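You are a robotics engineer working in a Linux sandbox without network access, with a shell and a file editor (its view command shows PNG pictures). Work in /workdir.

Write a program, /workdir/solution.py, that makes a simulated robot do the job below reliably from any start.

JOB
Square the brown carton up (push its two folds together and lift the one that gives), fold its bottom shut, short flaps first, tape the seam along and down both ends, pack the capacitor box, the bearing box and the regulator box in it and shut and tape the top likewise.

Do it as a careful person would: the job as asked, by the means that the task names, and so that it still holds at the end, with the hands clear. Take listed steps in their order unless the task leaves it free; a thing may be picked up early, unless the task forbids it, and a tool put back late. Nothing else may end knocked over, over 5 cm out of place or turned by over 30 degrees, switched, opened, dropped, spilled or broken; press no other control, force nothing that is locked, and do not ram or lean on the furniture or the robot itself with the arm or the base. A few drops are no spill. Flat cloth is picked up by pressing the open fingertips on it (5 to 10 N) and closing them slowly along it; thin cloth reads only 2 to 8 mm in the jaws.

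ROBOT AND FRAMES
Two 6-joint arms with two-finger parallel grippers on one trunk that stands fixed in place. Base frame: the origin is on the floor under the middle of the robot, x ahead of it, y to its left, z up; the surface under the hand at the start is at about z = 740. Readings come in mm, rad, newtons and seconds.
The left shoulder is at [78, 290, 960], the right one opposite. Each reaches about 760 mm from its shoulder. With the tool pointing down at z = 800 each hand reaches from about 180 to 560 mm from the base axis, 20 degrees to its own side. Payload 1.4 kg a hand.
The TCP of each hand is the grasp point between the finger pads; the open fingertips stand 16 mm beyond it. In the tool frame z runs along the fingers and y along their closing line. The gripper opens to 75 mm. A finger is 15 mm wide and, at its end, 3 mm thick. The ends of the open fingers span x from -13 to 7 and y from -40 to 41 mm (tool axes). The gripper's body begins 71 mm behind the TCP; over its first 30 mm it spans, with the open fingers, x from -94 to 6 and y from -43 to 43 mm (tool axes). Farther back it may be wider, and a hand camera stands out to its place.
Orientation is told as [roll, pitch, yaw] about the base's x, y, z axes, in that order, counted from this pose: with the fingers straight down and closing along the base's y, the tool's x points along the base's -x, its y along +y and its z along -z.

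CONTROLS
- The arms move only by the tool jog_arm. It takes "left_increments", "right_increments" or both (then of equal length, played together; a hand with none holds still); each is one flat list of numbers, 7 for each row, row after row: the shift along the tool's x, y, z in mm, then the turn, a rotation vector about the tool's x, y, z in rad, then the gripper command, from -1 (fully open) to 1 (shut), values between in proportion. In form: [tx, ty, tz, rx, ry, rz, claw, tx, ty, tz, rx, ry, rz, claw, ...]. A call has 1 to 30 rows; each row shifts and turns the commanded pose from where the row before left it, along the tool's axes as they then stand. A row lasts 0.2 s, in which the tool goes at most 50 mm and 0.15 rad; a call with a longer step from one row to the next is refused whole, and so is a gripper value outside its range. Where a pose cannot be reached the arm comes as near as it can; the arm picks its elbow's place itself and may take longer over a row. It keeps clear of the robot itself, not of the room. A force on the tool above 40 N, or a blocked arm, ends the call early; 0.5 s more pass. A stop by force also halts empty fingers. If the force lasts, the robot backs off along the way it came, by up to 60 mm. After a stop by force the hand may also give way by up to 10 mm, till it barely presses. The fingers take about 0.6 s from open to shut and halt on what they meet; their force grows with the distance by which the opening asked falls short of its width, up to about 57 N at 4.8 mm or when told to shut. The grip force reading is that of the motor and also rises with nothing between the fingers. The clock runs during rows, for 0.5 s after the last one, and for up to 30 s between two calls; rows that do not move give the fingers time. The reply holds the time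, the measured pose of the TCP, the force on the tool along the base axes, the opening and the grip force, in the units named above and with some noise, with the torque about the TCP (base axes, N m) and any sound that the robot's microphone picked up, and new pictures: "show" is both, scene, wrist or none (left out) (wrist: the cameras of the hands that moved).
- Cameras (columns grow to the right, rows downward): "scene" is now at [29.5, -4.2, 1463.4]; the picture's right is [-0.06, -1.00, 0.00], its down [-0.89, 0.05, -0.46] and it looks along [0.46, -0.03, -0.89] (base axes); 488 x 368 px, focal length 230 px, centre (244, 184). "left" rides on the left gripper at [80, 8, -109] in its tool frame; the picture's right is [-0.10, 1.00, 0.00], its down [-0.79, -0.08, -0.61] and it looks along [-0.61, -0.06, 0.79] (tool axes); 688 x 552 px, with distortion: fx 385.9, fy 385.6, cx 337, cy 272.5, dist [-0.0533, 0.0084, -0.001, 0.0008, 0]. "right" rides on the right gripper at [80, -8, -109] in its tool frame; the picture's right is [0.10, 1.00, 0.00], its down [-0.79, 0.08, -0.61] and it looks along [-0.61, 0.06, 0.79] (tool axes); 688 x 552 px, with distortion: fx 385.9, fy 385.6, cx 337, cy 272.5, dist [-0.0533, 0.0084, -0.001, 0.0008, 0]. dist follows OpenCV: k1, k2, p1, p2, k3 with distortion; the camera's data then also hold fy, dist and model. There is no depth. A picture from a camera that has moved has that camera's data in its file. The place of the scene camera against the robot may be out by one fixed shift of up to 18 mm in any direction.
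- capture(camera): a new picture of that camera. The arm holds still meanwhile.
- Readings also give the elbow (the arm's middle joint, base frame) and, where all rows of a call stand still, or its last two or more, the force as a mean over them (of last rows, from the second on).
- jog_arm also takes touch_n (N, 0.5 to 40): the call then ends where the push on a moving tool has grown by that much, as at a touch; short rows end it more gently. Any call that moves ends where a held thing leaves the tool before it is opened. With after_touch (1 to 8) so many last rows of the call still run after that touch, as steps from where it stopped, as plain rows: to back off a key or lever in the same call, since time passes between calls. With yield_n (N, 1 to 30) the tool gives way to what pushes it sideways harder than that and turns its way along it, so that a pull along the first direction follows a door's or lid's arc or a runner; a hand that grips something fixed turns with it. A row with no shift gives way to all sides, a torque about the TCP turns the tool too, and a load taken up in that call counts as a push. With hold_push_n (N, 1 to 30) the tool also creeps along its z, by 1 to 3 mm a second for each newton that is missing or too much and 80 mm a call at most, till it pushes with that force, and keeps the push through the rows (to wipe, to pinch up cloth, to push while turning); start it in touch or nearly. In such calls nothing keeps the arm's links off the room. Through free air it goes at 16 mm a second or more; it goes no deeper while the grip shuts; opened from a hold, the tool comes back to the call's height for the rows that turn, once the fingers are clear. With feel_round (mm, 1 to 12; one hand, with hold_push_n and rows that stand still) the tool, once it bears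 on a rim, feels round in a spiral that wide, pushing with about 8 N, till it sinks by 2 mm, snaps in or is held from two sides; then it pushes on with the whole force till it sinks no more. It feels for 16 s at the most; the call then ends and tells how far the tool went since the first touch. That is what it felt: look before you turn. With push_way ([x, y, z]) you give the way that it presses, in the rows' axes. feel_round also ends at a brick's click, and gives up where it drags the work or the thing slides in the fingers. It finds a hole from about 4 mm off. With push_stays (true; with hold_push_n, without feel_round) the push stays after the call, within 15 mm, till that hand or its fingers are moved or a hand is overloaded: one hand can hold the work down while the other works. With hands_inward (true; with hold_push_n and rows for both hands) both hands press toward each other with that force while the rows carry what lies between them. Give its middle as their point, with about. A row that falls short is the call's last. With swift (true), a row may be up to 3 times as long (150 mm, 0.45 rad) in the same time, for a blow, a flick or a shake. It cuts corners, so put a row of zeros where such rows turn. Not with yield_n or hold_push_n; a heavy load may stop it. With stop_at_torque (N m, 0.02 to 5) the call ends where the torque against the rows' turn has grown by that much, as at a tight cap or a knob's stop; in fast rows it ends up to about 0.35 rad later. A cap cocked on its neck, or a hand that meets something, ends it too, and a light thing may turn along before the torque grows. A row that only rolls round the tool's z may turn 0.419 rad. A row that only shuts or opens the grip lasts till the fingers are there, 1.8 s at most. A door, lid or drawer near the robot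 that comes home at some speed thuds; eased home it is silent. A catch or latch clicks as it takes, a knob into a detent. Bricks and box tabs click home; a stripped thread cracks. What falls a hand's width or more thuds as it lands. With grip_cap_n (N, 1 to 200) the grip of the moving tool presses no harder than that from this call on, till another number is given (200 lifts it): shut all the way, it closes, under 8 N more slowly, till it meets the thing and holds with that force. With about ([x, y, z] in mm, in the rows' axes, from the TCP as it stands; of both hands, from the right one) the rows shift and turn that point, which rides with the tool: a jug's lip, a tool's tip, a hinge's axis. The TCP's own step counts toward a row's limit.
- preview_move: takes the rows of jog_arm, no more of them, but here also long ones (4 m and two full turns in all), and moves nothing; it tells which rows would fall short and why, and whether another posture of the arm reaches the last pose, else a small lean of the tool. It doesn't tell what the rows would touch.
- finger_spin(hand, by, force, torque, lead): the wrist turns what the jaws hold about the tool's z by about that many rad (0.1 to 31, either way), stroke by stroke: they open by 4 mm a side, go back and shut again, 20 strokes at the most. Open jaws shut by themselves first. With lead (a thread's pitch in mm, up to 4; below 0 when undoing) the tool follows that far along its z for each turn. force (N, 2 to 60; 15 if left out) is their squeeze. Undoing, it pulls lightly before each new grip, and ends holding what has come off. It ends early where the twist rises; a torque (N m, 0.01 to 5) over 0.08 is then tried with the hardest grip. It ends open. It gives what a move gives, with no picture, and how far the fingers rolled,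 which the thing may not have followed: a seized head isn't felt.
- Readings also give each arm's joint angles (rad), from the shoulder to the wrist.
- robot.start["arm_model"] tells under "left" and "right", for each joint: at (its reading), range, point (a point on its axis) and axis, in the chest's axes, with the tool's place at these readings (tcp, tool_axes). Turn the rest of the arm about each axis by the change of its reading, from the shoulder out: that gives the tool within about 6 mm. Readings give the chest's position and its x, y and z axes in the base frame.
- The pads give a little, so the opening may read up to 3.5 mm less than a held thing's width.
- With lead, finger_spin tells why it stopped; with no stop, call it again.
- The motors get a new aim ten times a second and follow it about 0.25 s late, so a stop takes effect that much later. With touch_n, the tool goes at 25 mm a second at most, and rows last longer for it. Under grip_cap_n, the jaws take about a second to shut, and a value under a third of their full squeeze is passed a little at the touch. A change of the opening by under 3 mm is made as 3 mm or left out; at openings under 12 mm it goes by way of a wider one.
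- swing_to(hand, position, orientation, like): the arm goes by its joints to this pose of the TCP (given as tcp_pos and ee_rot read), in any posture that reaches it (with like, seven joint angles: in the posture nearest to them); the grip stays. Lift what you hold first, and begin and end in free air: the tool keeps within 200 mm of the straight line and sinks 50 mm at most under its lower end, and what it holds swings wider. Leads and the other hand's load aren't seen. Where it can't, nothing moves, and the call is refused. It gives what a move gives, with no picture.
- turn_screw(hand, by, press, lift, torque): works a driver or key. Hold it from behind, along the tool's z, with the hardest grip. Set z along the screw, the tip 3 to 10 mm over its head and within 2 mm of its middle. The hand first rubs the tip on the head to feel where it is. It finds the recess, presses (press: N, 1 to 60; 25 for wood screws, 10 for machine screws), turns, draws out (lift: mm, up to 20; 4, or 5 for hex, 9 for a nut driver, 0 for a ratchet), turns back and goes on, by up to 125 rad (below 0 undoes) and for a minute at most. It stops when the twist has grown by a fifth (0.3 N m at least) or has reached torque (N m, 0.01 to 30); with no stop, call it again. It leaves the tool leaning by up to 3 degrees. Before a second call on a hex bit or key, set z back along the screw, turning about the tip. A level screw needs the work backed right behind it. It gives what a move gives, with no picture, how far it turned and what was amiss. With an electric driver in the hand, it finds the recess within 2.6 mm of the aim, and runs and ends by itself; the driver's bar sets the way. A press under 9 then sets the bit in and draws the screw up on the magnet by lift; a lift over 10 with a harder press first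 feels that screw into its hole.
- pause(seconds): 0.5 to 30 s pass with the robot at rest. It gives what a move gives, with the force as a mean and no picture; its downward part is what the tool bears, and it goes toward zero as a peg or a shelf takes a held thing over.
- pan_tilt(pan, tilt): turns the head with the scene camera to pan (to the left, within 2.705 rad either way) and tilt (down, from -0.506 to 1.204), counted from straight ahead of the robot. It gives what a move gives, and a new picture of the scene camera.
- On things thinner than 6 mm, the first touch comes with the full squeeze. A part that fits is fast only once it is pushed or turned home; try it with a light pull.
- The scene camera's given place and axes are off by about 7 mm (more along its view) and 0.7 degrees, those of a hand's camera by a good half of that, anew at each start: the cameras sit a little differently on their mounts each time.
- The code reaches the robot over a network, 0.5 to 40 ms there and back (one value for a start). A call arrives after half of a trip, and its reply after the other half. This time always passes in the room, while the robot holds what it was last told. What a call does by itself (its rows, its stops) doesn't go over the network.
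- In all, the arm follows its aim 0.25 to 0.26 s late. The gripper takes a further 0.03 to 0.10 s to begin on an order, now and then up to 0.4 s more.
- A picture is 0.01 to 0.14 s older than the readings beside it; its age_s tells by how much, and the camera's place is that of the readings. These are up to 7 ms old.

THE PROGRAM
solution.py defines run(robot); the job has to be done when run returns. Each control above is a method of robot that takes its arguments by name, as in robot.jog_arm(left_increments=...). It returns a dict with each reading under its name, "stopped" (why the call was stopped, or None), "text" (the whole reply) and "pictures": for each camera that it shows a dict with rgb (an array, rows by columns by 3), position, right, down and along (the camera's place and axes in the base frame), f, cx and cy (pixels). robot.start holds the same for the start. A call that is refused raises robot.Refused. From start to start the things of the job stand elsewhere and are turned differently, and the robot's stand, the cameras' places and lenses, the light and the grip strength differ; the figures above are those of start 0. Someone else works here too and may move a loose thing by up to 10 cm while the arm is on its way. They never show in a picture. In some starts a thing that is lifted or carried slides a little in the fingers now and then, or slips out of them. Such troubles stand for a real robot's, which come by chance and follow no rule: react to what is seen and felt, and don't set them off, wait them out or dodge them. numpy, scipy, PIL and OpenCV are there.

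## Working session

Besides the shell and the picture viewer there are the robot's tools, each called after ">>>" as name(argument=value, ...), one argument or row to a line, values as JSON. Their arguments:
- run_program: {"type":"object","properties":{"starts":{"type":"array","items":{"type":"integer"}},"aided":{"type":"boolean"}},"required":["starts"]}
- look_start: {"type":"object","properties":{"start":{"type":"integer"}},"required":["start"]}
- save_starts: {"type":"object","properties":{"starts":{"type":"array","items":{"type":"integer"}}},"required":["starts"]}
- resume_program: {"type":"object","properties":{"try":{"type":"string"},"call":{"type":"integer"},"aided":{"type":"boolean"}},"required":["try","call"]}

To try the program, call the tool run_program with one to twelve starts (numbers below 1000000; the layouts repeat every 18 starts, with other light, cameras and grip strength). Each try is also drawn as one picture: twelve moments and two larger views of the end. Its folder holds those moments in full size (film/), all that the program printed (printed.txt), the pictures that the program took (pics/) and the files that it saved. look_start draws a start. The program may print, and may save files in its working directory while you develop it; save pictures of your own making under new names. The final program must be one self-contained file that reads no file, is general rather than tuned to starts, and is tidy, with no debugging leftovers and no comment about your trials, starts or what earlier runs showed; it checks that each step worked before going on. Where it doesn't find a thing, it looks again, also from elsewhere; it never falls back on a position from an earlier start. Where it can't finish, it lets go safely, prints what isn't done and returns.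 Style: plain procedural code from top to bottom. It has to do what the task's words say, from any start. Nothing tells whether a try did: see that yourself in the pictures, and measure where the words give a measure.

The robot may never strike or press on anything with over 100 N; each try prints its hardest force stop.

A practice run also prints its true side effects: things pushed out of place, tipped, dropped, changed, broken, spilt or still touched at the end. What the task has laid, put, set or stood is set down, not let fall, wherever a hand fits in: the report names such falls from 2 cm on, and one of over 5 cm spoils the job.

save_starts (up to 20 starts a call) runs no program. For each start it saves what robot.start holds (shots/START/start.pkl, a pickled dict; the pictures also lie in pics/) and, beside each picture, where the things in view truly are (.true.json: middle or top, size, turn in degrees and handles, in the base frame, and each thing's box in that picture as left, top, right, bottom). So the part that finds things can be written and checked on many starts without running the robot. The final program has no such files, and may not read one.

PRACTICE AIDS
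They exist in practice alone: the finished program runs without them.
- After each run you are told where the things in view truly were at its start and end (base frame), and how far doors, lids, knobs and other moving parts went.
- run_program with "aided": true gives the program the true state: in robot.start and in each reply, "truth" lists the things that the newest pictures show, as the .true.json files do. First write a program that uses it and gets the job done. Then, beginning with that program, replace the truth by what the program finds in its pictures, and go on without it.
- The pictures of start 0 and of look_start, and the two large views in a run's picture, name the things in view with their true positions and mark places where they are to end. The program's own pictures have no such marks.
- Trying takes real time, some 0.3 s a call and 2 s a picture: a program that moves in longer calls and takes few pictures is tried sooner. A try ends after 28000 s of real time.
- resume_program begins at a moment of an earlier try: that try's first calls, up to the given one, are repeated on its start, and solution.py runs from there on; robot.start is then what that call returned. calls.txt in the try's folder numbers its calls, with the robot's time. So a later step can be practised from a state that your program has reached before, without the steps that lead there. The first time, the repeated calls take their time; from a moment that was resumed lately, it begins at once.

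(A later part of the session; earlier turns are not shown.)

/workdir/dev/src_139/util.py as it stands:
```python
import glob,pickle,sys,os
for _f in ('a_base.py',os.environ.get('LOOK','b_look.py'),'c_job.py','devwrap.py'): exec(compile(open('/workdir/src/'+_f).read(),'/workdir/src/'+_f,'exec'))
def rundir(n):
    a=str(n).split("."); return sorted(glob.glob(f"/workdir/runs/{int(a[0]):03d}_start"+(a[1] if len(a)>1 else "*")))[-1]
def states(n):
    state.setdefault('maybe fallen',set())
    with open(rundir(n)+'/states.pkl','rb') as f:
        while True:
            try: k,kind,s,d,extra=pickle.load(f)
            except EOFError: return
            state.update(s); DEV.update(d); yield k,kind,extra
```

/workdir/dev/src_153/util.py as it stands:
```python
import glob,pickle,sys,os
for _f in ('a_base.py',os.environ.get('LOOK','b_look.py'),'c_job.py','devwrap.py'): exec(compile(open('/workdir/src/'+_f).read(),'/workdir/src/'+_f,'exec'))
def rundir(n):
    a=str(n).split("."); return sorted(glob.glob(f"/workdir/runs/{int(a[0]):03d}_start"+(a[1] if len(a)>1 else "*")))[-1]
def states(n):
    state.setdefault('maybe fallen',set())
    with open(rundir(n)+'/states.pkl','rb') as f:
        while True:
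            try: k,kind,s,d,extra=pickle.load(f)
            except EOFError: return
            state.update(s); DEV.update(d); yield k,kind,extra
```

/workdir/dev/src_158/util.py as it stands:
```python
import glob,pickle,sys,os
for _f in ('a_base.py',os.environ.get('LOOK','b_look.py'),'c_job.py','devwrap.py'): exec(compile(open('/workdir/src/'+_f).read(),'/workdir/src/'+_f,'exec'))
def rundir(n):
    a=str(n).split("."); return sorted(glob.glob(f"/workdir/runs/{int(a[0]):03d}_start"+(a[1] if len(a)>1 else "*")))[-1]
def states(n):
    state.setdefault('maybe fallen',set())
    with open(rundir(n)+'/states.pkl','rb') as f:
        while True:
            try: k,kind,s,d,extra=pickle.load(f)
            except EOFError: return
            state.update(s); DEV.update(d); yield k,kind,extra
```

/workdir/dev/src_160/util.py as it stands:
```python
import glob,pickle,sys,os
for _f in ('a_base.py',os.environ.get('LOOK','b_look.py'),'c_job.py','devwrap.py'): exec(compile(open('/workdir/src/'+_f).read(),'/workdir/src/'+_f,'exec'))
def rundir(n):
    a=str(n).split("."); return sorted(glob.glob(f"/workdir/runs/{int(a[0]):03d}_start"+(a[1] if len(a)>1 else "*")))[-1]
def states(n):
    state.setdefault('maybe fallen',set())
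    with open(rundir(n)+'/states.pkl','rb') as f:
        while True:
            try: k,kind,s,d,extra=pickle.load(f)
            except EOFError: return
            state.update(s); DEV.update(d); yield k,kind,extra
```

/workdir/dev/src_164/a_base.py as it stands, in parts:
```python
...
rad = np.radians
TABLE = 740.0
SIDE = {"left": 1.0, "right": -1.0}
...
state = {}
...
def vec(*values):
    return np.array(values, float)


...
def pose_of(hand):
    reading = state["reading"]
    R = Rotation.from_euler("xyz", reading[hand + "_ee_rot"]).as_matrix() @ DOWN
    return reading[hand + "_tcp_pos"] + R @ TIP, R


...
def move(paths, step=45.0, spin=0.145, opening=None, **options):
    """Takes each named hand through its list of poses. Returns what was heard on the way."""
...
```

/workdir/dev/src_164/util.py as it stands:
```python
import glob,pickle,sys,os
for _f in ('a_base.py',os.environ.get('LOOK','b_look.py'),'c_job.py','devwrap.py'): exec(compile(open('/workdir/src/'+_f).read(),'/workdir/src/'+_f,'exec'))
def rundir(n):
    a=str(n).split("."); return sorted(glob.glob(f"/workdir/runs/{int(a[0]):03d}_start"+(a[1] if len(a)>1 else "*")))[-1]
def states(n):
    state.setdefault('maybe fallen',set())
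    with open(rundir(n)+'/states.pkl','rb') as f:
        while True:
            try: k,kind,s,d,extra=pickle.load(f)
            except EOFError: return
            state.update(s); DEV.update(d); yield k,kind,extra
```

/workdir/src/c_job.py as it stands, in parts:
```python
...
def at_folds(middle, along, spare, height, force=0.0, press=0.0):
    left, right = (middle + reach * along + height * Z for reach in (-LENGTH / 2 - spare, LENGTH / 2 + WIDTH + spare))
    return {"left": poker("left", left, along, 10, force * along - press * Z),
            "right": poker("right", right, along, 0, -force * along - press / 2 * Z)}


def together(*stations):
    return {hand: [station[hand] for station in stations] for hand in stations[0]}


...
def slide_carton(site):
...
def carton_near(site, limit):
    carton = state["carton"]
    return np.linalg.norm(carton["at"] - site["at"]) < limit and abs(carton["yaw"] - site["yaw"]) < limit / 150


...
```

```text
truly, at the end (base frame, mm): brown carton middle [285.0, -123.0, 866.0], turned -82.0 degrees; capacitor box middle [387.0, 327.0, 758.0], turned -4.0 degrees; brown carton inside top [361.0, -112.0, 911.0], turned -82.0 degrees; bearing box middle [282.0, 394.0, 754.0], turned -5.0 degrees; regulator box middle [284.0, 283.0, 762.0], turned -4.0 degrees; red tape gun middle [304.0, -566.0, 769.0], turned 10.0 degrees; brown carton right bottom flap middle [375.0, -247.0, 951.0], turned to -0.0 degrees (shut 90.0, open 0.0); brown carton right wall middle [376.0, -247.0, 866.0], turned to 71.4 degrees (shut 90.0, open 0.0); brown carton right top flap middle [375.0, -247.0, 782.0], turned to -0.0 degrees (shut 90.0, open 0.0); brown carton front bottom flap middle [286.0, -123.0, 955.0], turned to 1.2 degrees (shut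 90.0, open 0.0); brown carton left bottom flap middle [346.0, -26.0, 951.0], turned to -0.0 degrees (shut 90.0, open 0.0); brown carton left wall middle [346.0, -26.0, 866.0], turned to 71.4 degrees (shut 90.0, open 0.0); brown carton back bottom flap middle [436.0, -150.0, 955.0], turned to 1.0 degrees (shut 90.0, open 0.0)
truly, parts that move: brown carton left wall turns from 90 (shut) to 0 (open) degrees: 2 at the start, 2 to 135 on the way, 71.4 at the end; brown carton back wall turns from 90 (shut) to 0 (open) degrees: 178 at the start, 45 to 178 on the way, 108.6 at the end; brown carton front bottom flap turns from 90 (shut) to 0 (open) degrees: 0 at the start, 0 to 1.3 on the way, 1.2 at the end; brown carton left bottom flap turns from 90 (shut) to 0 (open) degrees: 0 at the start, 0 to 0 on the way, -0 at the end; brown carton back bottom flap turns from 90 (shut) to 0 (open) degrees: 0 at the start, -4.4 to 7 on the way, 1 at the end; brown carton front top flap turns from 90 (shut) to 0 (open) degrees: 0 at the start, 0 to 1.4 on the way, 0.3 at the end; brown carton left top flap turns from 90 (shut) to 0 (open) degrees: 0 at the start, 0 to 3 on the way, 1.3 at the end; brown carton back top flap turns from 90 (shut) to 0 (open) degrees: 0 at the start, -0.5 to 1.3 on the way, 1.3 at the end

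start 299: the program ran to its end; ended at 138 s after 98 calls; force stops 0; side effects: none; picture: runs/175_start299/film.png
truly, at the start (base frame, mm): brown carton middle [340.0, -143.0, 742.0], turned -88.0 degrees; capacitor box middle [232.0, 101.0, 758.0], turned -39.0 degrees; brown carton inside top [296.0, -145.0, 818.0], turned -88.0 degrees; bearing box middle [504.0, 117.0, 754.0], turned 130.0 degrees; regulator box middle [437.0, 233.0, 762.0], turned -48.0 degrees; brown carton left bottom flap middle [254.0, -112.0, 748.0], turned to 0.0 degrees (shut 90.0, open 0.0); brown carton left wall middle [339.0, -108.0, 748.0], turned to 2.0 degrees (shut 90.0, open 0.0); brown carton front bottom flap middle [251.0, -147.0, 742.0], turned to 0.0 degrees (shut 90.0, open 0.0); brown carton left top flap middle [423.0, -105.0, 748.0], turned to 0.0 degrees (shut 90.0, open 0.0); brown carton front top flap middle [429.0, -140.0, 742.0], turned to 0.0 degrees (shut 90.0, open 0.0); brown carton back wall middle [346.0, -293.0, 751.0], turned to 178.0 degrees (shut 90.0, open 0.0); brown carton back bottom flap middle [258.0, -297.0, 751.0], turned to 0.0 degrees (shut 90.0, open 0.0); brown carton back top flap middle [435.0, -289.0, 751.0], turned to 0.0 degrees (shut 90.0, open 0.0)
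truly, at the end (base frame, mm): brown carton middle [289.0, -94.0, 866.0], turned -93.0 degrees; capacitor box middle [385.0, 321.0, 758.0], turned -2.0 degrees; brown carton inside top [366.0, -98.0, 911.0], turned -93.0 degrees; bearing box middle [277.0, 390.0, 754.0], turned 149.0 degrees; regulator box middle [281.0, 281.0, 762.0], turned -3.0 degrees; red tape gun middle [367.0, -548.0, 769.0], turned 3.0 degrees; brown carton right bottom flap middle [355.0, -233.0, 951.0], turned to -0.0 degrees (shut 90.0, open 0.0); brown carton right wall middle [356.0, -233.0, 866.0], turned to 71.2 degrees (shut 90.0, open 0.0); brown carton left bottom flap middle [367.0, -10.0, 951.0], turned to 0.0 degrees (shut 90.0, open 0.0); brown carton left wall middle [367.0, -10.0, 866.0], turned to 71.2 degrees (shut 90.0, open 0.0); brown carton back bottom flap middle [432.0, -149.0, 955.0], turned to 1.0 degrees (shut 90.0, open 0.0); brown carton front bottom flap middle [289.0, -94.0, 955.0], turned to 0.3 degrees (shut 90.0, open 0.0)
truly, parts that move: brown carton left bottom flap turns from 90 (shut) to 0 (open) degrees: 0 at the start, 0 to 0 on the way, 0 at the end; brown carton left wall turns from 90 (shut) to 0 (open) degrees: 2 at the start, 2 to 135 on the way, 71.2 at the end; brown carton front bottom flap turns from 90 (shut) to 0 (open) degrees: 0 at the start, 0 to 0.3 on the way, 0.3 at the end; brown carton left top flap turns from 90 (shut) to 0 (open) degrees: 0 at the start, 0 to 0 on the way, -0 at the end; brown carton front top flap turns from 90 (shut) to 0 (open) degrees: 0 at the start, 0 to 0 on the way, 0 at the end; brown carton back wall turns from 90 (shut) to 0 (open) degrees: 178 at the start, 45 to 178 on the way, 108.8 at the end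; brown carton back bottom flap turns from 90 (shut) to 0 (open) degrees: 0 at the start, -6.6 to 5.6 on the way, 1 at the end; brown carton back top flap turns from 90 (shut) to 0 (open) degrees: 0 at the start, 0 to 0 on the way, -0 at the end

start 300: the program ran to its end; ended at 143 s after 94 calls; force stops 0; side effects: none; picture: runs/175_start300/film.png
truly, at the start (base frame, mm): brown carton middle [437.0, -228.0, 742.0], turned -83.0 degrees; capacitor box middle [405.0, -35.0, 758.0], turned -55.0 degrees; brown carton inside top [393.0, -233.0, 818.0], turned -83.0 degrees; bearing box middle [550.0, -30.0, 754.0], turned -40.0 degrees; regulator box middle [605.0, 68.0, 762.0], turned -153.0 degrees; brown carton back bottom flap middle [367.0, -387.0, 751.0], turned to 0.0 degrees (shut 90.0, open 0.0); brown carton front bottom flap middle [349.0, -239.0, 742.0], turned to 0.0 degrees (shut 90.0, open 0.0); brown carton back wall middle [455.0, -377.0, 751.0], turned to 178.0 degrees (shut 90.0, open 0.0); brown carton left bottom flap middle [349.0, -203.0, 748.0], turned to 0.0 degrees (shut 90.0, open 0.0); brown carton left wall middle [433.0, -193.0, 748.0], turned to 2.0 degrees (shut 90.0, open 0.0); brown carton back top flap middle [543.0, -366.0, 751.0], turned to 0.0 degrees (shut 90.0, open 0.0); brown carton front top flap middle [525.0, -217.0, 742.0], turned to 0.0 degrees (shut 90.0, open 0.0); brown carton left top flap middle [517.0, -183.0, 748.0], turned to 0.0 degrees (shut 90.0, open 0.0); red tape gun middle [496.0, -626.0, 769.0], turned 8.0 degrees
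truly, at the end (base frame, mm): brown carton middle [289.0, -102.0, 866.0], turned -94.0 degrees; capacitor box middle [503.0, 304.0, 758.0], turned -3.0 degrees; brown carton inside top [365.0, -107.0, 911.0], turned -94.0 degrees; bearing box middle [417.0, 281.0, 754.0], turned -3.0 degrees; regulator box middle [313.0, 283.0, 762.0], turned 178.0 degrees; brown carton right bottom flap middle [350.0, -244.0, 951.0], turned to 0.1 degrees (shut 90.0, open 0.0); brown carton right wall middle [350.0, -244.0, 866.0], turned to 69.7 degrees (shut 90.0, open 0.0); red tape gun middle [496.0, -626.0, 769.0], turned 8.0 degrees; brown carton back bottom flap middle [428.0, -164.0, 955.0], turned to 1.3 degrees (shut 90.0, open 0.0); brown carton left bottom flap middle [368.0, -21.0, 951.0], turned to -0.0 degrees (shut 90.0, open 0.0); brown carton front bottom flap middle [289.0, -102.0, 955.0], turned to 0.2 degrees (shut 90.0, open 0.0); brown carton back wall middle [429.0, -164.0, 866.0], turned to 110.3 degrees (shut 90.0, open 0.0); brown carton left wall middle [368.0, -21.0, 866.0], turned to 69.7 degrees (shut 90.0, open 0.0)
truly, parts that move: brown carton back bottom flap turns from 90 (shut) to 0 (open) degrees: 0 at the start, -7 to 3.3 on the way, 1.3 at the end; brown carton front bottom flap turns from 90 (shut) to 0 (open) degrees: 0 at the start, 0 to 0.2 on the way, 0.2 at the end; brown carton back wall turns from 90 (shut) to 0 (open) degrees: 178 at the start, 49.2 to 178 on the way, 110.3 at the end; brown carton left bottom flap turns from 90 (shut) to 0 (open) degrees: 0 at the start, 0 to 0 on the way, -0 at the end; brown carton left wall turns from 90 (shut) to 0 (open) degrees: 2 at the start, 2 to 130.8 on the way, 69.7 at the end; brown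 carton back top flap turns from 90 (shut) to 0 (open) degrees: 0 at the start, -0.4 to 0 on the way, -0.3 at the end; brown carton front top flap turns from 90 (shut) to 0 (open) degrees: 0 at the start, 0 to 0 on the way, 0 at the end; brown carton left top flap turns from 90 (shut) to 0 (open) degrees: 0 at the start, 0 to 3.3 on the way, 1.2 at the end

start 301: the program ran to its end; ended at 119 s after 75 calls; force stops 0; side effects: none; picture: runs/175_start301/film.png
truly, at the start (base frame, mm): brown carton middle [468.0, -87.0, 742.0], turned -102.0 degrees; capacitor box middle [257.0, 167.0, 758.0], turned -68.0 degrees; brown carton inside top [425.0, -78.0, 818.0], turned -102.0 degrees; bearing box middle [605.0, 115.0, 754.0], turned -73.0 degrees; regulator box middle [409.0, 190.0, 762.0], turned 120.0 degrees; brown carton back bottom flap middle [350.0, -215.0, 751.0], turned to 0.0 degrees (shut 90.0, open 0.0); brown carton front bottom flap middle [381.0, -69.0, 742.0], turned to 0.0 degrees (shut 90.0, open 0.0); brown carton left bottom flap middle [392.0, -35.0, 748.0], turned to 0.0 degrees (shut 90.0, open 0.0); brown carton back wall middle [437.0, -234.0, 751.0], turned to 178.0 degrees (shut 90.0, open 0.0); brown carton left wall middle [475.0, -53.0, 748.0], turned to 2.0 degrees (shut 90.0, open 0.0); brown carton back top flap middle [524.0, -252.0, 751.0], turned to 0.0 degrees (shut 90.0, open 0.0); brown carton front top flap middle [555.0, -106.0, 742.0], turned to 0.0 degrees (shut 90.0, open 0.0); brown carton left top flap middle [559.0, -70.0, 748.0], turned to 0.0 degrees (shut 90.0, open 0.0)
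truly, at the end (base frame, mm): brown carton middle [290.0, -107.0, 866.0], turned -95.0 degrees; capacitor box middle [287.0, 387.0, 758.0], turned -1.0 degrees; brown carton inside top [367.0, -113.0, 911.0], turned -95.0 degrees; bearing box middle [381.0, 318.0, 754.0], turned -2.0 degrees; regulator box middle [287.0, 281.0, 762.0], turned 178.0 degrees; brown carton right bottom flap middle [351.0, -248.0, 951.0], turned to -0.0 degrees (shut 90.0, open 0.0); red tape gun middle [404.0, -566.0, 769.0], turned 10.0 degrees; brown carton right wall middle [351.0, -248.0, 866.0], turned to 71.3 degrees (shut 90.0, open 0.0); brown carton back bottom flap middle [431.0, -166.0, 955.0], turned to 1.1 degrees (shut 90.0, open 0.0); brown carton left bottom flap middle [371.0, -25.0, 951.0], turned to 0.0 degrees (shut 90.0, open 0.0); brown carton front bottom flap middle [290.0, -107.0, 955.0], turned to 0.2 degrees (shut 90.0, open 0.0); brown carton back wall middle [432.0, -166.0, 866.0], turned to 108.7 degrees (shut 90.0, open 0.0); brown carton left wall middle [371.0, -25.0, 866.0], turned to 71.3 degrees (shut 90.0, open 0.0)
truly, parts that move: brown carton back bottom flap turns from 90 (shut) to 0 (open) degrees: 0 at the start, -5.7 to 3.4 on the way, 1.1 at the end; brown carton front bottom flap turns from 90 (shut) to 0 (open) degrees: 0 at the start, 0 to 0.2 on the way, 0.2 at the end; brown carton left bottom flap turns from 90 (shut) to 0 (open) degrees: 0 at the start, 0 to 0 on the way, 0 at the end; brown carton back wall turns from 90 (shut) to 0 (open) degrees: 178 at the start, 45 to 178 on the way, 108.7 at the end; brown carton left wall turns from 90 (shut) to 0 (open) degrees: 2 at the start, 2 to 135 on the way, 71.3 at the end; brown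 carton back top flap turns from 90 (shut) to 0 (open) degrees: 0 at the start, 0 to 0.1 on the way, 0.1 at the end; brown carton front top flap turns from 90 (shut) to 0 (open) degrees: 0 at the start, 0 to 0 on the way, 0 at the end; brown carton left top flap turns from 90 (shut) to 0 (open) degrees: 0 at the start, 0 to 0 on the way, -0 at the end

start 302: the program ran to its end; ended at 131 s after 79 calls; force stops 0; side effects: none; picture: runs/175_start302/film.png
truly, at the start (base frame, mm): brown carton middle [417.0, -188.0, 742.0], turned -61.0 degrees; capacitor box middle [414.0, 105.0, 758.0], turned -90.0 degrees; brown carton inside top [378.0, -210.0, 818.0], turned -61.0 degrees; bearing box middle [513.0, 166.0, 754.0], turned 126.0 degrees; regulator box middle [618.0, -21.0, 762.0], turned -139.0 degrees; brown carton left bottom flap middle [325.0, -199.0, 748.0], turned to 0.0 degrees (shut 90.0, open 0.0); brown carton front bottom flap middle [339.0, -231.0, 742.0], turned to 0.0 degrees (shut 90.0, open 0.0); brown carton left wall middle [400.0, -158.0, 748.0], turned to 2.0 degrees (shut 90.0, open 0.0); brown carton back bottom flap middle [412.0, -362.0, 751.0], turned to 0.0 degrees (shut 90.0, open 0.0); brown carton back wall middle [489.0, -319.0, 751.0], turned to 178.0 degrees (shut 90.0, open 0.0); brown carton left top flap middle [474.0, -116.0, 748.0], turned to 0.0 degrees (shut 90.0, open 0.0); brown carton front top flap middle [495.0, -145.0, 742.0], turned to 0.0 degrees (shut 90.0, open 0.0); brown carton back top flap middle [567.0, -276.0, 751.0], turned to 0.0 degrees (shut 90.0, open 0.0)
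truly, at the end (base frame, mm): brown carton middle [289.0, -109.0, 866.0], turned -90.0 degrees; capacitor box middle [393.0, 350.0, 758.0], turned -4.0 degrees; brown carton inside top [366.0, -109.0, 911.0], turned -90.0 degrees; bearing box middle [312.0, 284.0, 754.0], turned 177.0 degrees; regulator box middle [476.0, 277.0, 762.0], turned -62.0 degrees; brown carton right bottom flap middle [362.0, -242.0, 951.0], turned to -0.0 degrees (shut 90.0, open 0.0); brown carton right wall middle [362.0, -242.0, 866.0], turned to 73.7 degrees (shut 90.0, open 0.0); red tape gun middle [466.0, -621.0, 769.0], turned 2.0 degrees; brown carton left bottom flap middle [363.0, -18.0, 951.0], turned to 0.0 degrees (shut 90.0, open 0.0); brown carton front bottom flap middle [289.0, -109.0, 955.0], turned to 0.7 degrees (shut 90.0, open 0.0); brown carton back bottom flap middle [436.0, -151.0, 955.0], turned to 0.9 degrees (shut 90.0, open 0.0); brown carton left wall middle [363.0, -18.0, 866.0], turned to 73.7 degrees (shut 90.0, open 0.0)
truly, parts that move: brown carton left bottom flap turns from 90 (shut) to 0 (open) degrees: 0 at the start, 0 to 0 on the way, 0 at the end; brown carton front bottom flap turns from 90 (shut) to 0 (open) degrees: 0 at the start, 0 to 0.7 on the way, 0.7 at the end; brown carton left wall turns from 90 (shut) to 0 (open) degrees: 2 at the start, 2 to 135 on the way, 73.7 at the end; brown carton back bottom flap turns from 90 (shut) to 0 (open) degrees: 0 at the start, -5.3 to 5.3 on the way, 0.9 at the end; brown carton back wall turns from 90 (shut) to 0 (open) degrees: 178 at the start, 45 to 178 on the way, 106.3 at the end; brown carton left top flap turns from 90 (shut) to 0 (open) degrees: 0 at the start, 0 to 3.5 on the way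, 1.1 at the end; brown carton front top flap turns from 90 (shut) to 0 (open) degrees: 0 at the start, 0 to 1.2 on the way, 0.7 at the end; brown carton back top flap turns from 90 (shut) to 0 (open) degrees: 0 at the start, -0.9 to 0 on the way, -0.8 at the end

start 206: the program ran to its end; ended at 123 s after 75 calls; force stops 0; side effects: none; picture: runs/175_start206/film.png
truly, at the start (base frame, mm): brown carton middle [539.0, -193.0, 742.0], turned -103.0 degrees; capacitor box middle [351.0, -29.0, 758.0], turned 142.0 degrees; brown carton inside top [496.0, -183.0, 818.0], turned -103.0 degrees; bearing box middle [372.0, 69.0, 754.0], turned 58.0 degrees; regulator box middle [543.0, 102.0, 762.0], turned -100.0 degrees; brown carton front bottom flap middle [453.0, -173.0, 742.0], turned to 0.0 degrees (shut 90.0, open 0.0); brown carton left bottom flap middle [464.0, -140.0, 748.0], turned to 0.0 degrees (shut 90.0, open 0.0); brown carton back bottom flap middle [418.0, -319.0, 751.0], turned to 0.0 degrees (shut 90.0, open 0.0); brown carton right bottom flap middle [414.0, -354.0, 744.0], turned to -0.0 degrees (shut 90.0, open 0.0); brown carton left wall middle [547.0, -159.0, 748.0], turned to 2.0 degrees (shut 90.0, open 0.0); brown carton back wall middle [505.0, -339.0, 751.0], turned to 178.0 degrees (shut 90.0, open 0.0); brown carton left top flap middle [630.0, -179.0, 748.0], turned to 0.0 degrees (shut 90.0, open 0.0); brown carton front top flap middle [626.0, -214.0, 742.0], turned to 0.0 degrees (shut 90.0, open 0.0); brown carton back top flap middle [591.0, -360.0, 751.0], turned to 0.0 degrees (shut 90.0, open 0.0)
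truly, at the end (base frame, mm): brown carton middle [288.0, -99.0, 866.0], turned -95.0 degrees; capacitor box middle [505.0, 294.0, 758.0], turned 179.0 degrees; brown carton inside top [364.0, -105.0, 911.0], turned -95.0 degrees; bearing box middle [432.0, 279.0, 754.0], turned 178.0 degrees; regulator box middle [321.0, 283.0, 762.0], turned 179.0 degrees; brown carton right bottom flap middle [350.0, -238.0, 951.0], turned to 0.1 degrees (shut 90.0, open 0.0); brown carton right wall middle [350.0, -238.0, 866.0], turned to 73.1 degrees (shut 90.0, open 0.0); brown carton left bottom flap middle [369.0, -15.0, 951.0], turned to -0.0 degrees (shut 90.0, open 0.0); brown carton left wall middle [369.0, -15.0, 866.0], turned to 73.1 degrees (shut 90.0, open 0.0); brown carton back bottom flap middle [430.0, -154.0, 955.0], turned to 0.8 degrees (shut 90.0, open 0.0); brown carton front bottom flap middle [288.0, -99.0, 955.0], turned to 1.3 degrees (shut 90.0, open 0.0); red tape gun middle [541.0, -646.0, 769.0], turned 31.0 degrees
truly, parts that move: brown carton front bottom flap turns from 90 (shut) to 0 (open) degrees: 0 at the start, 0 to 1.9 on the way, 1.3 at the end; brown carton left bottom flap turns from 90 (shut) to 0 (open) degrees: 0 at the start, 0 to 0 on the way, -0 at the end; brown carton back bottom flap turns from 90 (shut) to 0 (open) degrees: 0 at the start, -2.6 to 8.5 on the way, 0.8 at the end; brown carton right bottom flap turns from 90 (shut) to 0 (open) degrees: -0 at the start, -0 to 0.1 on the way, 0.1 at the end; brown carton left wall turns from 90 (shut) to 0 (open) degrees: 2 at the start, 2 to 135 on the way, 73.1 at the end; brown carton back wall turns from 90 (shut) to 0 (open) degrees: 178 at the start, 45 to 178 on the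 way, 106.9 at the end; brown carton left top flap turns from 90 (shut) to 0 (open) degrees: 0 at the start, 0 to 2.4 on the way, 1.2 at the end; brown carton front top flap turns from 90 (shut) to 0 (open) degrees: 0 at the start, 0 to 0 on the way, 0 at the end
```

```bash
cd /workdir; python3 dev/drift.py 175; echo; python3 dev/drift.py 174 170; grep -h '!!' runs/175_start*/log.txt
```

```text
12
s.tip   [-9.5 -5.1  6.4 11.8 13.6] sd 7.1 corr with e.tip 0.81
s.yaw   [-6.3 -2.7  3.4  6.4  8.9] sd 4.1 corr with e.tip 0.40
s.read  [-4.2 -0.6  3.3  7.4  9.3] sd 3.6 corr with e.tip 0.48
s.rx    [430.8 436.  442.2 449.  457.6] sd 7.0 corr with e.tip 0.51
g.tip   [-13.6  -5.3   8.1  16.9  22.1] sd 9.7 corr with e.tip 0.77
g.left  [-14.6  -8.2   0.7   8.7  14.5] sd 8.3 corr with e.tip 0.61
g.yaw   [-5.2 -2.   2.2  6.3  7. ] sd 3.5 corr with e.tip 0.41
g.read  [-2.9 -0.1  2.7  8.   8.3] sd 3.3 corr with e.tip 0.55
g.rx    [418.1 430.9 438.5 449.4 450.2] sd 8.7 corr with e.tip 0.22
g.lx    [398.5 399.9 418.8 441.8 453. ] sd 17.9 corr with e.tip -0.41
e.tip   [-2.3  1.3 16.7 29.3 30.6] sd 11.7 corr with e.tip 1.00
e.left  [-9.4 -4.6 11.5 22.6 31.5] sd 12.5 corr with e.tip 0.97
e.yaw   [-6.1 -4.2  1.1  5.3  5.6] sd 3.4 corr with e.tip 0.33
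e.rx    [411.5 415.2 425.8 438.7 442.1] sd 10.2 corr with e.tip -0.40
e.lx    [398.5 404.1 418.5 444.8 450.2] sd 17.8 corr with e.tip -0.29
e.w     [130.8 135.  135.  135.  135. ] sd 1.2 corr with e.tip -0.11
[('175.124', 31), ('175.92', 29), ('175.142', 29), ('175.88', 25), ('175.304', 25), ('175.300', 20)]

14
s.tip   [-15.4  -7.4   0.5   7.9   9.3] sd 6.4 corr with e.tip 0.44
s.yaw   [-7.1 -6.1  0.3  6.7  9.6] sd 4.9 corr with e.tip 0.77
s.read  [-5.7 -5.2  0.8  7.2  9.8] sd 4.5 corr with e.tip 0.81
s.rx    [426.3 427.3 442.6 449.7 459.8] sd 9.3 corr with e.tip 0.92
g.tip   [-17.2 -10.8   0.2  12.3  17.8] sd 9.5 corr with e.tip 0.54
g.left  [-14.5 -13.2  -4.9   3.8   6.5] sd 6.7 corr with e.tip 0.40
g.yaw   [-6.2 -4.9 -0.1  6.7  9.9] sd 4.5 corr with e.tip 0.75
g.read  [-5.7 -4.5  1.2  7.5 10.3] sd 4.4 corr with e.tip 0.86
g.rx    [423.2 430.  440.7 449.2 456.6] sd 8.2 corr with e.tip 0.89
g.lx    [392.6 401.6 436.  460.2 463.3] sd 21.2 corr with e.tip -0.74
e.tip   [-9.7 -8.5 11.2 28.5 57.6] sd 17.4 corr with e.tip 1.00
e.left  [-16.  -14.4   1.5  21.1  22.8] sd 12.9 corr with e.tip 0.25
e.yaw   [-5.1 -4.6 -0.2  3.7  5.3] sd 3.4 corr with e.tip 0.78
e.rx    [427.4 432.3 439.5 446.5 450.7] sd 6.0 corr with e.tip 0.86
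e.lx    [396.2 401.8 438.3 457.3 460.1] sd 21.0 corr with e.tip -0.68
e.w     [132.8 134.2 135.  135.  135. ] sd 0.6 corr with e.tip -0.08
[('174.304', 58), ('174.298', 29), ('174.300', 27), ('170.146', 25), ('174.299', 18), ('174.302', 16)]
  24 !! what was held slipped out of the fingers 0.0 0.0 | w=2  [ 378. -142.  746.] yaw -87
  87 !! a move was stopped (stopped in row 27 (right hand): the arm was blocked (arm near the robot's body); the commanded pose is now the measured one) 0.0 74.9 | w=75  [383. -83. 816.] yaw -89
  65 !! a move was stopped (stopped in row 28 (right hand): the arm was blocked (arm near the robot's body); the commanded pose is now the measured one) 0.0 74.8 | w=74  [390. -85. 816.] yaw -86
  24 !! what was held slipped out of the fingers 0.0 0.0 | w=2  [ 343. -218.  746.] yaw -88
  44 !! the capacitor box is not between the fingers 60.7 0.0 | w=2  [ 446. -302.  746.] yaw -83
  67 !! a move was stopped (stopped in row 29 (right hand): the arm was blocked (arm near the robot's body); the commanded pose is now the measured one) 0.0 74.5 | w=75  [394. -82. 816.] yaw -84
  32 !! what was held slipped out of the fingers 0.0 0.0 | w=2  [ 474. -276.  746.] yaw -88
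```

```bash
cd /workdir; grep -c "arm was blocked" runs/17[045]_start*/log.txt | grep -v ':0'; grep -B6 -A6 "arm was blocked" runs/175_start142/log.txt | cut -c1-220; grep -l "arm was blocked" runs/*/log.txt | wc -l; ls runs/*/log.txt | wc -l; grep -l "arm was blocked" runs/*/log.txt | tail -12
```

```text
runs/175_start124/log.txt:2
runs/175_start142/log.txt:2
runs/175_start304/log.txt:2
  29 again [ 4. -1.  0.] | w=2  [ 378. -142.  746.] yaw -87
  30 held bearing box [-3. -1.  0.]
  39 again [ 4. -1.  0.] | w=2  [ 378. -142.  746.] yaw -87
  40 held regulator box [0. 1. 1.]
  46 == square the carton up t=56 real=48 | w=2  [ 378. -142.  747.] yaw -87
  63 == stand the carton bottom up t=91 real=83 | w=74  [390. -85. 816.] yaw -86
  ## 65 ["stopped in row 28 (right hand): the arm was blocked (arm near the robot's body); the commanded pose is now the measured one"]
  65 !! a move was stopped (stopped in row 28 (right hand): the arm was blocked (arm near the robot's body); the commanded pose is now the measured one) 0.0 74.8 | w=74  [390. -85. 816.] yaw -86
  90 tipped | w=70 bb=6 [ 361. -130.  867.] yaw -86
  94 == fold the short flaps of the bottom t=145 real=120 | w=70  [ 361. -130.  866.] yaw -86
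7
343
runs/017_start17/log.txt
runs/054_start17/log.txt
runs/054_start3/log.txt
runs/101_start89/log.txt
runs/175_start124/log.txt
runs/175_start142/log.txt
runs/175_start304/log.txt
```

```bash
cd /workdir; grep -n "TURNING_SITE =\|WORK_PLACE =" src/*.py; for r in 175 174 170; do grep -H "== stand the carton bottom" runs/${r}_start*/log.txt | sed 's/.*runs.//; s/.log.txt//; s/== stand the carton bottom up//' ; done; grep -H "== stand the carton upright" runs/17[04]_start*/log.txt | cut -c1-150; cd src; ./tr 175.142 63-70 r | cut -c1-200
```

```text
src/a_base.py:36:WORK_PLACE = np.array([365, -20, TABLE])
src/a_base.py:38:TURNING_SITE = {"at": np.array([435, -70, TABLE]), "yaw": rad(-90)}
175_start124:  85  t=118 real=102 | w=75  [383. -83. 816.] yaw -89
175_start142:  63  t=91 real=83 | w=74  [390. -85. 816.] yaw -86
175_start206:  64  t=102 real=97 | w=76  [436. -89. 816.] yaw -95
175_start298:  64  t=96 real=89 | w=75  [409. -83. 817.] yaw -85
175_start299:  87  t=117 real=99 | w=74  [417. -78. 815.] yaw -89
175_start300:  83  t=122 real=102 | w=68  [ 419. -102.  814.] yaw -91
175_start301:  64  t=97 real=90 | w=73  [441. -79. 815.] yaw -95
175_start302:  68  t=109 real=98 | w=75  [430. -91. 816.] yaw -89
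175_start303:  64  t=97 real=86 | w=75  [427. -62. 816.] yaw -88
175_start304:  65  t=94 real=87 | w=75  [394. -82. 816.] yaw -84
175_start88:  64  t=92 real=84 | w=74  [406. -77. 816.] yaw -90
175_start92:  84  t=122 real=107 | w=73  [ 411. -105.  816.] yaw -90
174_start206:  66  t=104 real=85 | w=76  [435. -90. 816.] yaw -95
174_start298:  65  t=96 real=80 | w=76  [421. -78. 817.] yaw -87
174_start299:  86  t=115 real=89 | w=74  [420. -78. 816.] yaw -88
174_start300:  68  t=107 real=83 | w=71  [ 418. -101.  814.] yaw -88
174_start301:  64  t=97 real=78 | w=74  [425. -79. 816.] yaw -94
174_start302:  77  t=135 real=99 | w=75  [426. -90. 817.] yaw -90
174_start303:  64  t=96 real=77 | w=76  [429. -63. 817.] yaw -86
174_start304:  64  t=93 real=79 | w=75 bf=2 [ 330. -352.  853.] yaw -113 tilt [ 0. 20. 70.]
170_start127:  65  t=94 real=86 | w=2  [ 424. -104.  797.] yaw -93 tilt [ 17. -28.  56.]
170_start146:  86  t=127 real=104 | w=75  [417. -95. 816.] yaw -90
170_start149:  54  t=82 real=73 | w=71  [443. -63. 815.] yaw -95
170_start206:  64  t=102 real=89 | w=76  [445. -90. 816.] yaw -98
170_start285:  54  t=82 real=72 | w=75  [433. -64. 816.] yaw -91
170_start293:  54  t=82 real=75 | w=73  [441. -59. 815.] yaw -95
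runs/170_start127/log.txt:  298 == stand the carton upright t=440 real=526 | w=87  [458. -80. 818.] yaw -85
runs/170_start146/log.txt:  282 == stand the carton upright t=432 real=511 | w=88  [443. -75. 818.] yaw -86
runs/170_start149/log.txt:  343 == stand the carton upright t=524 real=620 | w=87  [446. -74. 818.] yaw -85
runs/170_start206/log.txt:  283 == stand the carton upright t=466 real=538 | w=87  [457. -83. 818.] yaw -85
runs/170_start285/log.txt:  313 == stand the carton upright t=487 real=552 | w=87  [446. -68. 818.] yaw -88
runs/170_start293/log.txt:  309 == stand the carton upright t=484 real=582 | w=87  [447. -76. 818.] yaw -87
runs/174_start206/log.txt:  287 == stand the carton upright t=466 real=467 | w=87  [455. -82. 818.] yaw -84
runs/174_start298/log.txt:  288 == stand the carton upright t=455 real=467 | w=90  [451. -69. 818.] yaw -90
runs/174_start299/log.txt:  310 == stand the carton upright t=468 real=449 | w=87  [441. -66. 818.] yaw -87
runs/174_start300/log.txt:  324 == stand the carton upright t=500 real=483 | w=87  [446. -84. 819.] yaw -91
runs/174_start301/log.txt:  292 == stand the carton upright t=460 real=438 | w=87  [442. -70. 818.] yaw -87
runs/174_start302/log.txt:  301 == stand the carton upright t=490 real=479 | w=87  [449. -69. 818.] yaw -87
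runs/174_start303/log.txt:  320 == stand the carton upright t=499 real=536 | w=87  [447. -68. 818.] yaw -85
  65 r [ 261. -107.  938.] rel [  34. -130.  198.] F [ 0. -1. -0.] g 74.8 | w=74  [390. -85. 816.] yaw -86
  66 r [ 261. -107.  938.] rel [  34. -130.  198.] F [-0. -0. -1.] g 74.8 | w=74  [390. -85. 816.] yaw -86
  67 r [ 261. -107.  938.] rel [  34. -130.  198.] F [ 0. -1. -0.] g 74.8 | w=74  [390. -85. 816.] yaw -86
  68 r [ 260. -105.  986.] rel [  33. -131.  246.] F [ 2.  0. -2.] g 74.8 | w=74  [390. -85. 816.] yaw -86
  69 r [ 260. -106.  986.] rel [  33. -131.  246.] F [ 1.  0. -2.] g 74.8 | w=74  [390. -85. 816.] yaw -86
  70 r [ 219. -522.  999.] rel [ 445. -199.  259.] F [-0.  0. -0.] g 74.8 | w=74  [390. -85. 816.] yaw -86
```

```bash
cd /workdir/src; sed -n 30,46p a_base.py; ./sub c_job.py <<'EOF'
    state.update({"packed": [], "maybe fallen": set(), "tipped before": False})
    state.update({"seam correction": 0, "push correction": 0, "faulty runs": 0})
===>
    state.update({"packed": [], "maybe fallen": set(), "seam correction": 0, "push correction": 0, "faulty runs": 0})
EOF
./sub c_job.py <<'EOF'
        if state["tipped before"] and not carton_near(TURNING_SITE, 35):
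            slide_carton(TURNING_SITE)
        state["tipped before"] = True
===>
        if not carton_near(TIPPING_SITE, 35):
            slide_carton(TIPPING_SITE)
EOF
./sub c_job.py <<'EOF'
    lag = goal[0] - (pose_of("left")[0] + pose_of("right")[0])[0] / 2
    move(together(at_folds(goal + lag * X, -Y, 0, -2, 7, 4)), step=15)
===>
    lags = {hand: (goal - pose_of(hand)[0]) * X for hand in SIDE}
    move({hand: [at_folds(goal + lags[hand], -Y, 0, -2, 7, 4)[hand]] for hand in SIDE}, step=15)
EOF
./sub c_job.py <<'EOF'
    goal = vec(432, -50, TABLE)
===>
    goal = vec(438, -46, TABLE)
EOF
./sub a_base.py <<'EOF'
TURNING_SITE = {"at": np.array([435, -70, TABLE]), "yaw": rad(-90)}
===>
TURNING_SITE = {"at": np.array([435, -70, TABLE]), "yaw": rad(-90)}
TIPPING_SITE = {"at": np.array([441, -76, TABLE]), "yaw": rad(-90)}
EOF
grep -n "432\|def clear_work_place" -A0 c_job.py b_look.py; sed -n 95,148p c_job.py; NODRY=1 ./mk 4; tail -1 ../solution.py
```

```text
KEPT_FOLD, LOCKING_FOLD, CREASED = 0.52, 65.0, 43.0
BOXES = {"capacitor box": (75, 36, 36), "regulator box": (70, 50, 45), "bearing box": (50, 40, 28)}
PACKING_SIDE = {"capacitor box": 1, "bearing box": -1, "regulator box": 0}
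BOX_GRIP = 10
STOCK_EDGE = 262.0
HOLD_BACK, PUSH_RADIUS, PINCH_DEPTH = 45.0, 62.0, 19.0
WORK_PLACE = np.array([365, -20, TABLE])
PACKING_SITE = {"at": WORK_PLACE, "yaw": rad(-86)}
TURNING_SITE = {"at": np.array([435, -70, TABLE]), "yaw": rad(-90)}
FAR_CREASE_SITE = {"at": np.array([420, -190, TABLE]), "yaw": rad(-83)}
TAPE_SITE = {"at": np.array([404, -260, TABLE]), "yaw": rad(-55)}
PACK_YAW = rad(-72)

GUN_HALF, GUN_WEIGHT = 29.0, 5.5
GUN_REST = np.array([385, -540, TABLE + GUN_HALF]), rad(30)
GUN_ROLLING_SITE = np.array([405, -538, TABLE + GUN_HALF]), rad(-44)
ROLLER, GUN_BALANCE = np.array([141.5, -50.5, 0]), np.array([10.0, -10, -3])
c_job.py:139:def clear_work_place(leeway=0):
    move({"left": [clear_above("left", pose_of("left"), 80)]})


def release_box(spare):
    grip("left", min(75, gap_of("left") + spare), grip_cap_n=200)
    name, size, _, _ = state.pop("box in hand")
    if size == BOXES[name]:
        state["maybe fallen"].discard(name)


def stock_place():
    """A free place on the table to the left of the work."""
    def merit(place):
        room = min([np.linalg.norm(place - box[0]) for box in state["boxes"].values()] + [105])
        return room + 3 * min(inside_table(place), 45)

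    return max((vec(x, y, TABLE) for x in range(280, 510, 10) for y in np.arange(STOCK_EDGE + 20, 420, 10)), key=merit)


def stock_box():
    """Sets the box in the hand down at a free place, with its length pointing ahead."""
    name, size, tip, R = state["box in hand"]
    place, now = stock_place(), solve_arm("left", state["aim"]["left"])[0]
    choices = []
    for yaw in rad(np.arange(0, 360, 15)):
        pose = place + turn(yaw * Z) @ tip - 2 * Z, turn(yaw * Z) @ R
        fits = reachable("left", pose, 0.12) and reachable("left", shifted(pose, 50 * Z), 0.12)
        travel = abs(solve_arm("left", pose)[0] - now).max()
        choices.append((3 * abs(np.sin(yaw)) + 0.3 * travel - 10 * fits, yaw, pose))
    _, yaw, pose = min(choices, key=lambda choice: choice[0])
    if at_carton(pose_of("left")[0], 200):
        step_aside("left")
    move({"left": route("left", above("left", pose, 70)) + [shifted(pose, 25 * Z), shifted(pose, 10 * Z), pose]})
    release_box(22)
    move({"left": [above("left", pose, 80)]})
    state["boxes"][name] = place, yaw, size


def boxes_in_the_way(leeway):
    locate_boxes()
    return [name for name, ((x, y, _), _, size) in sorted(state["boxes"].items(), key=lambda item: -item[1][0][1])
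            if y < STOCK_EDGE - leeway or np.hypot(x - 60, y - 300) > 470 + leeway or on_end(size)]


def clear_work_place(leeway=0):
    """Lays the boxes flat to the left of the work, where they can be taken from straight above."""
    for name in boxes_in_the_way(leeway):
        take_box(name)
        stock_box()
    step_aside("left")
    require(not boxes_in_the_way(leeway + 10), "a box is still in the way")


# ---------------------------------------------------------------- opening the carton
RESUME=[]; COUNT=4
```

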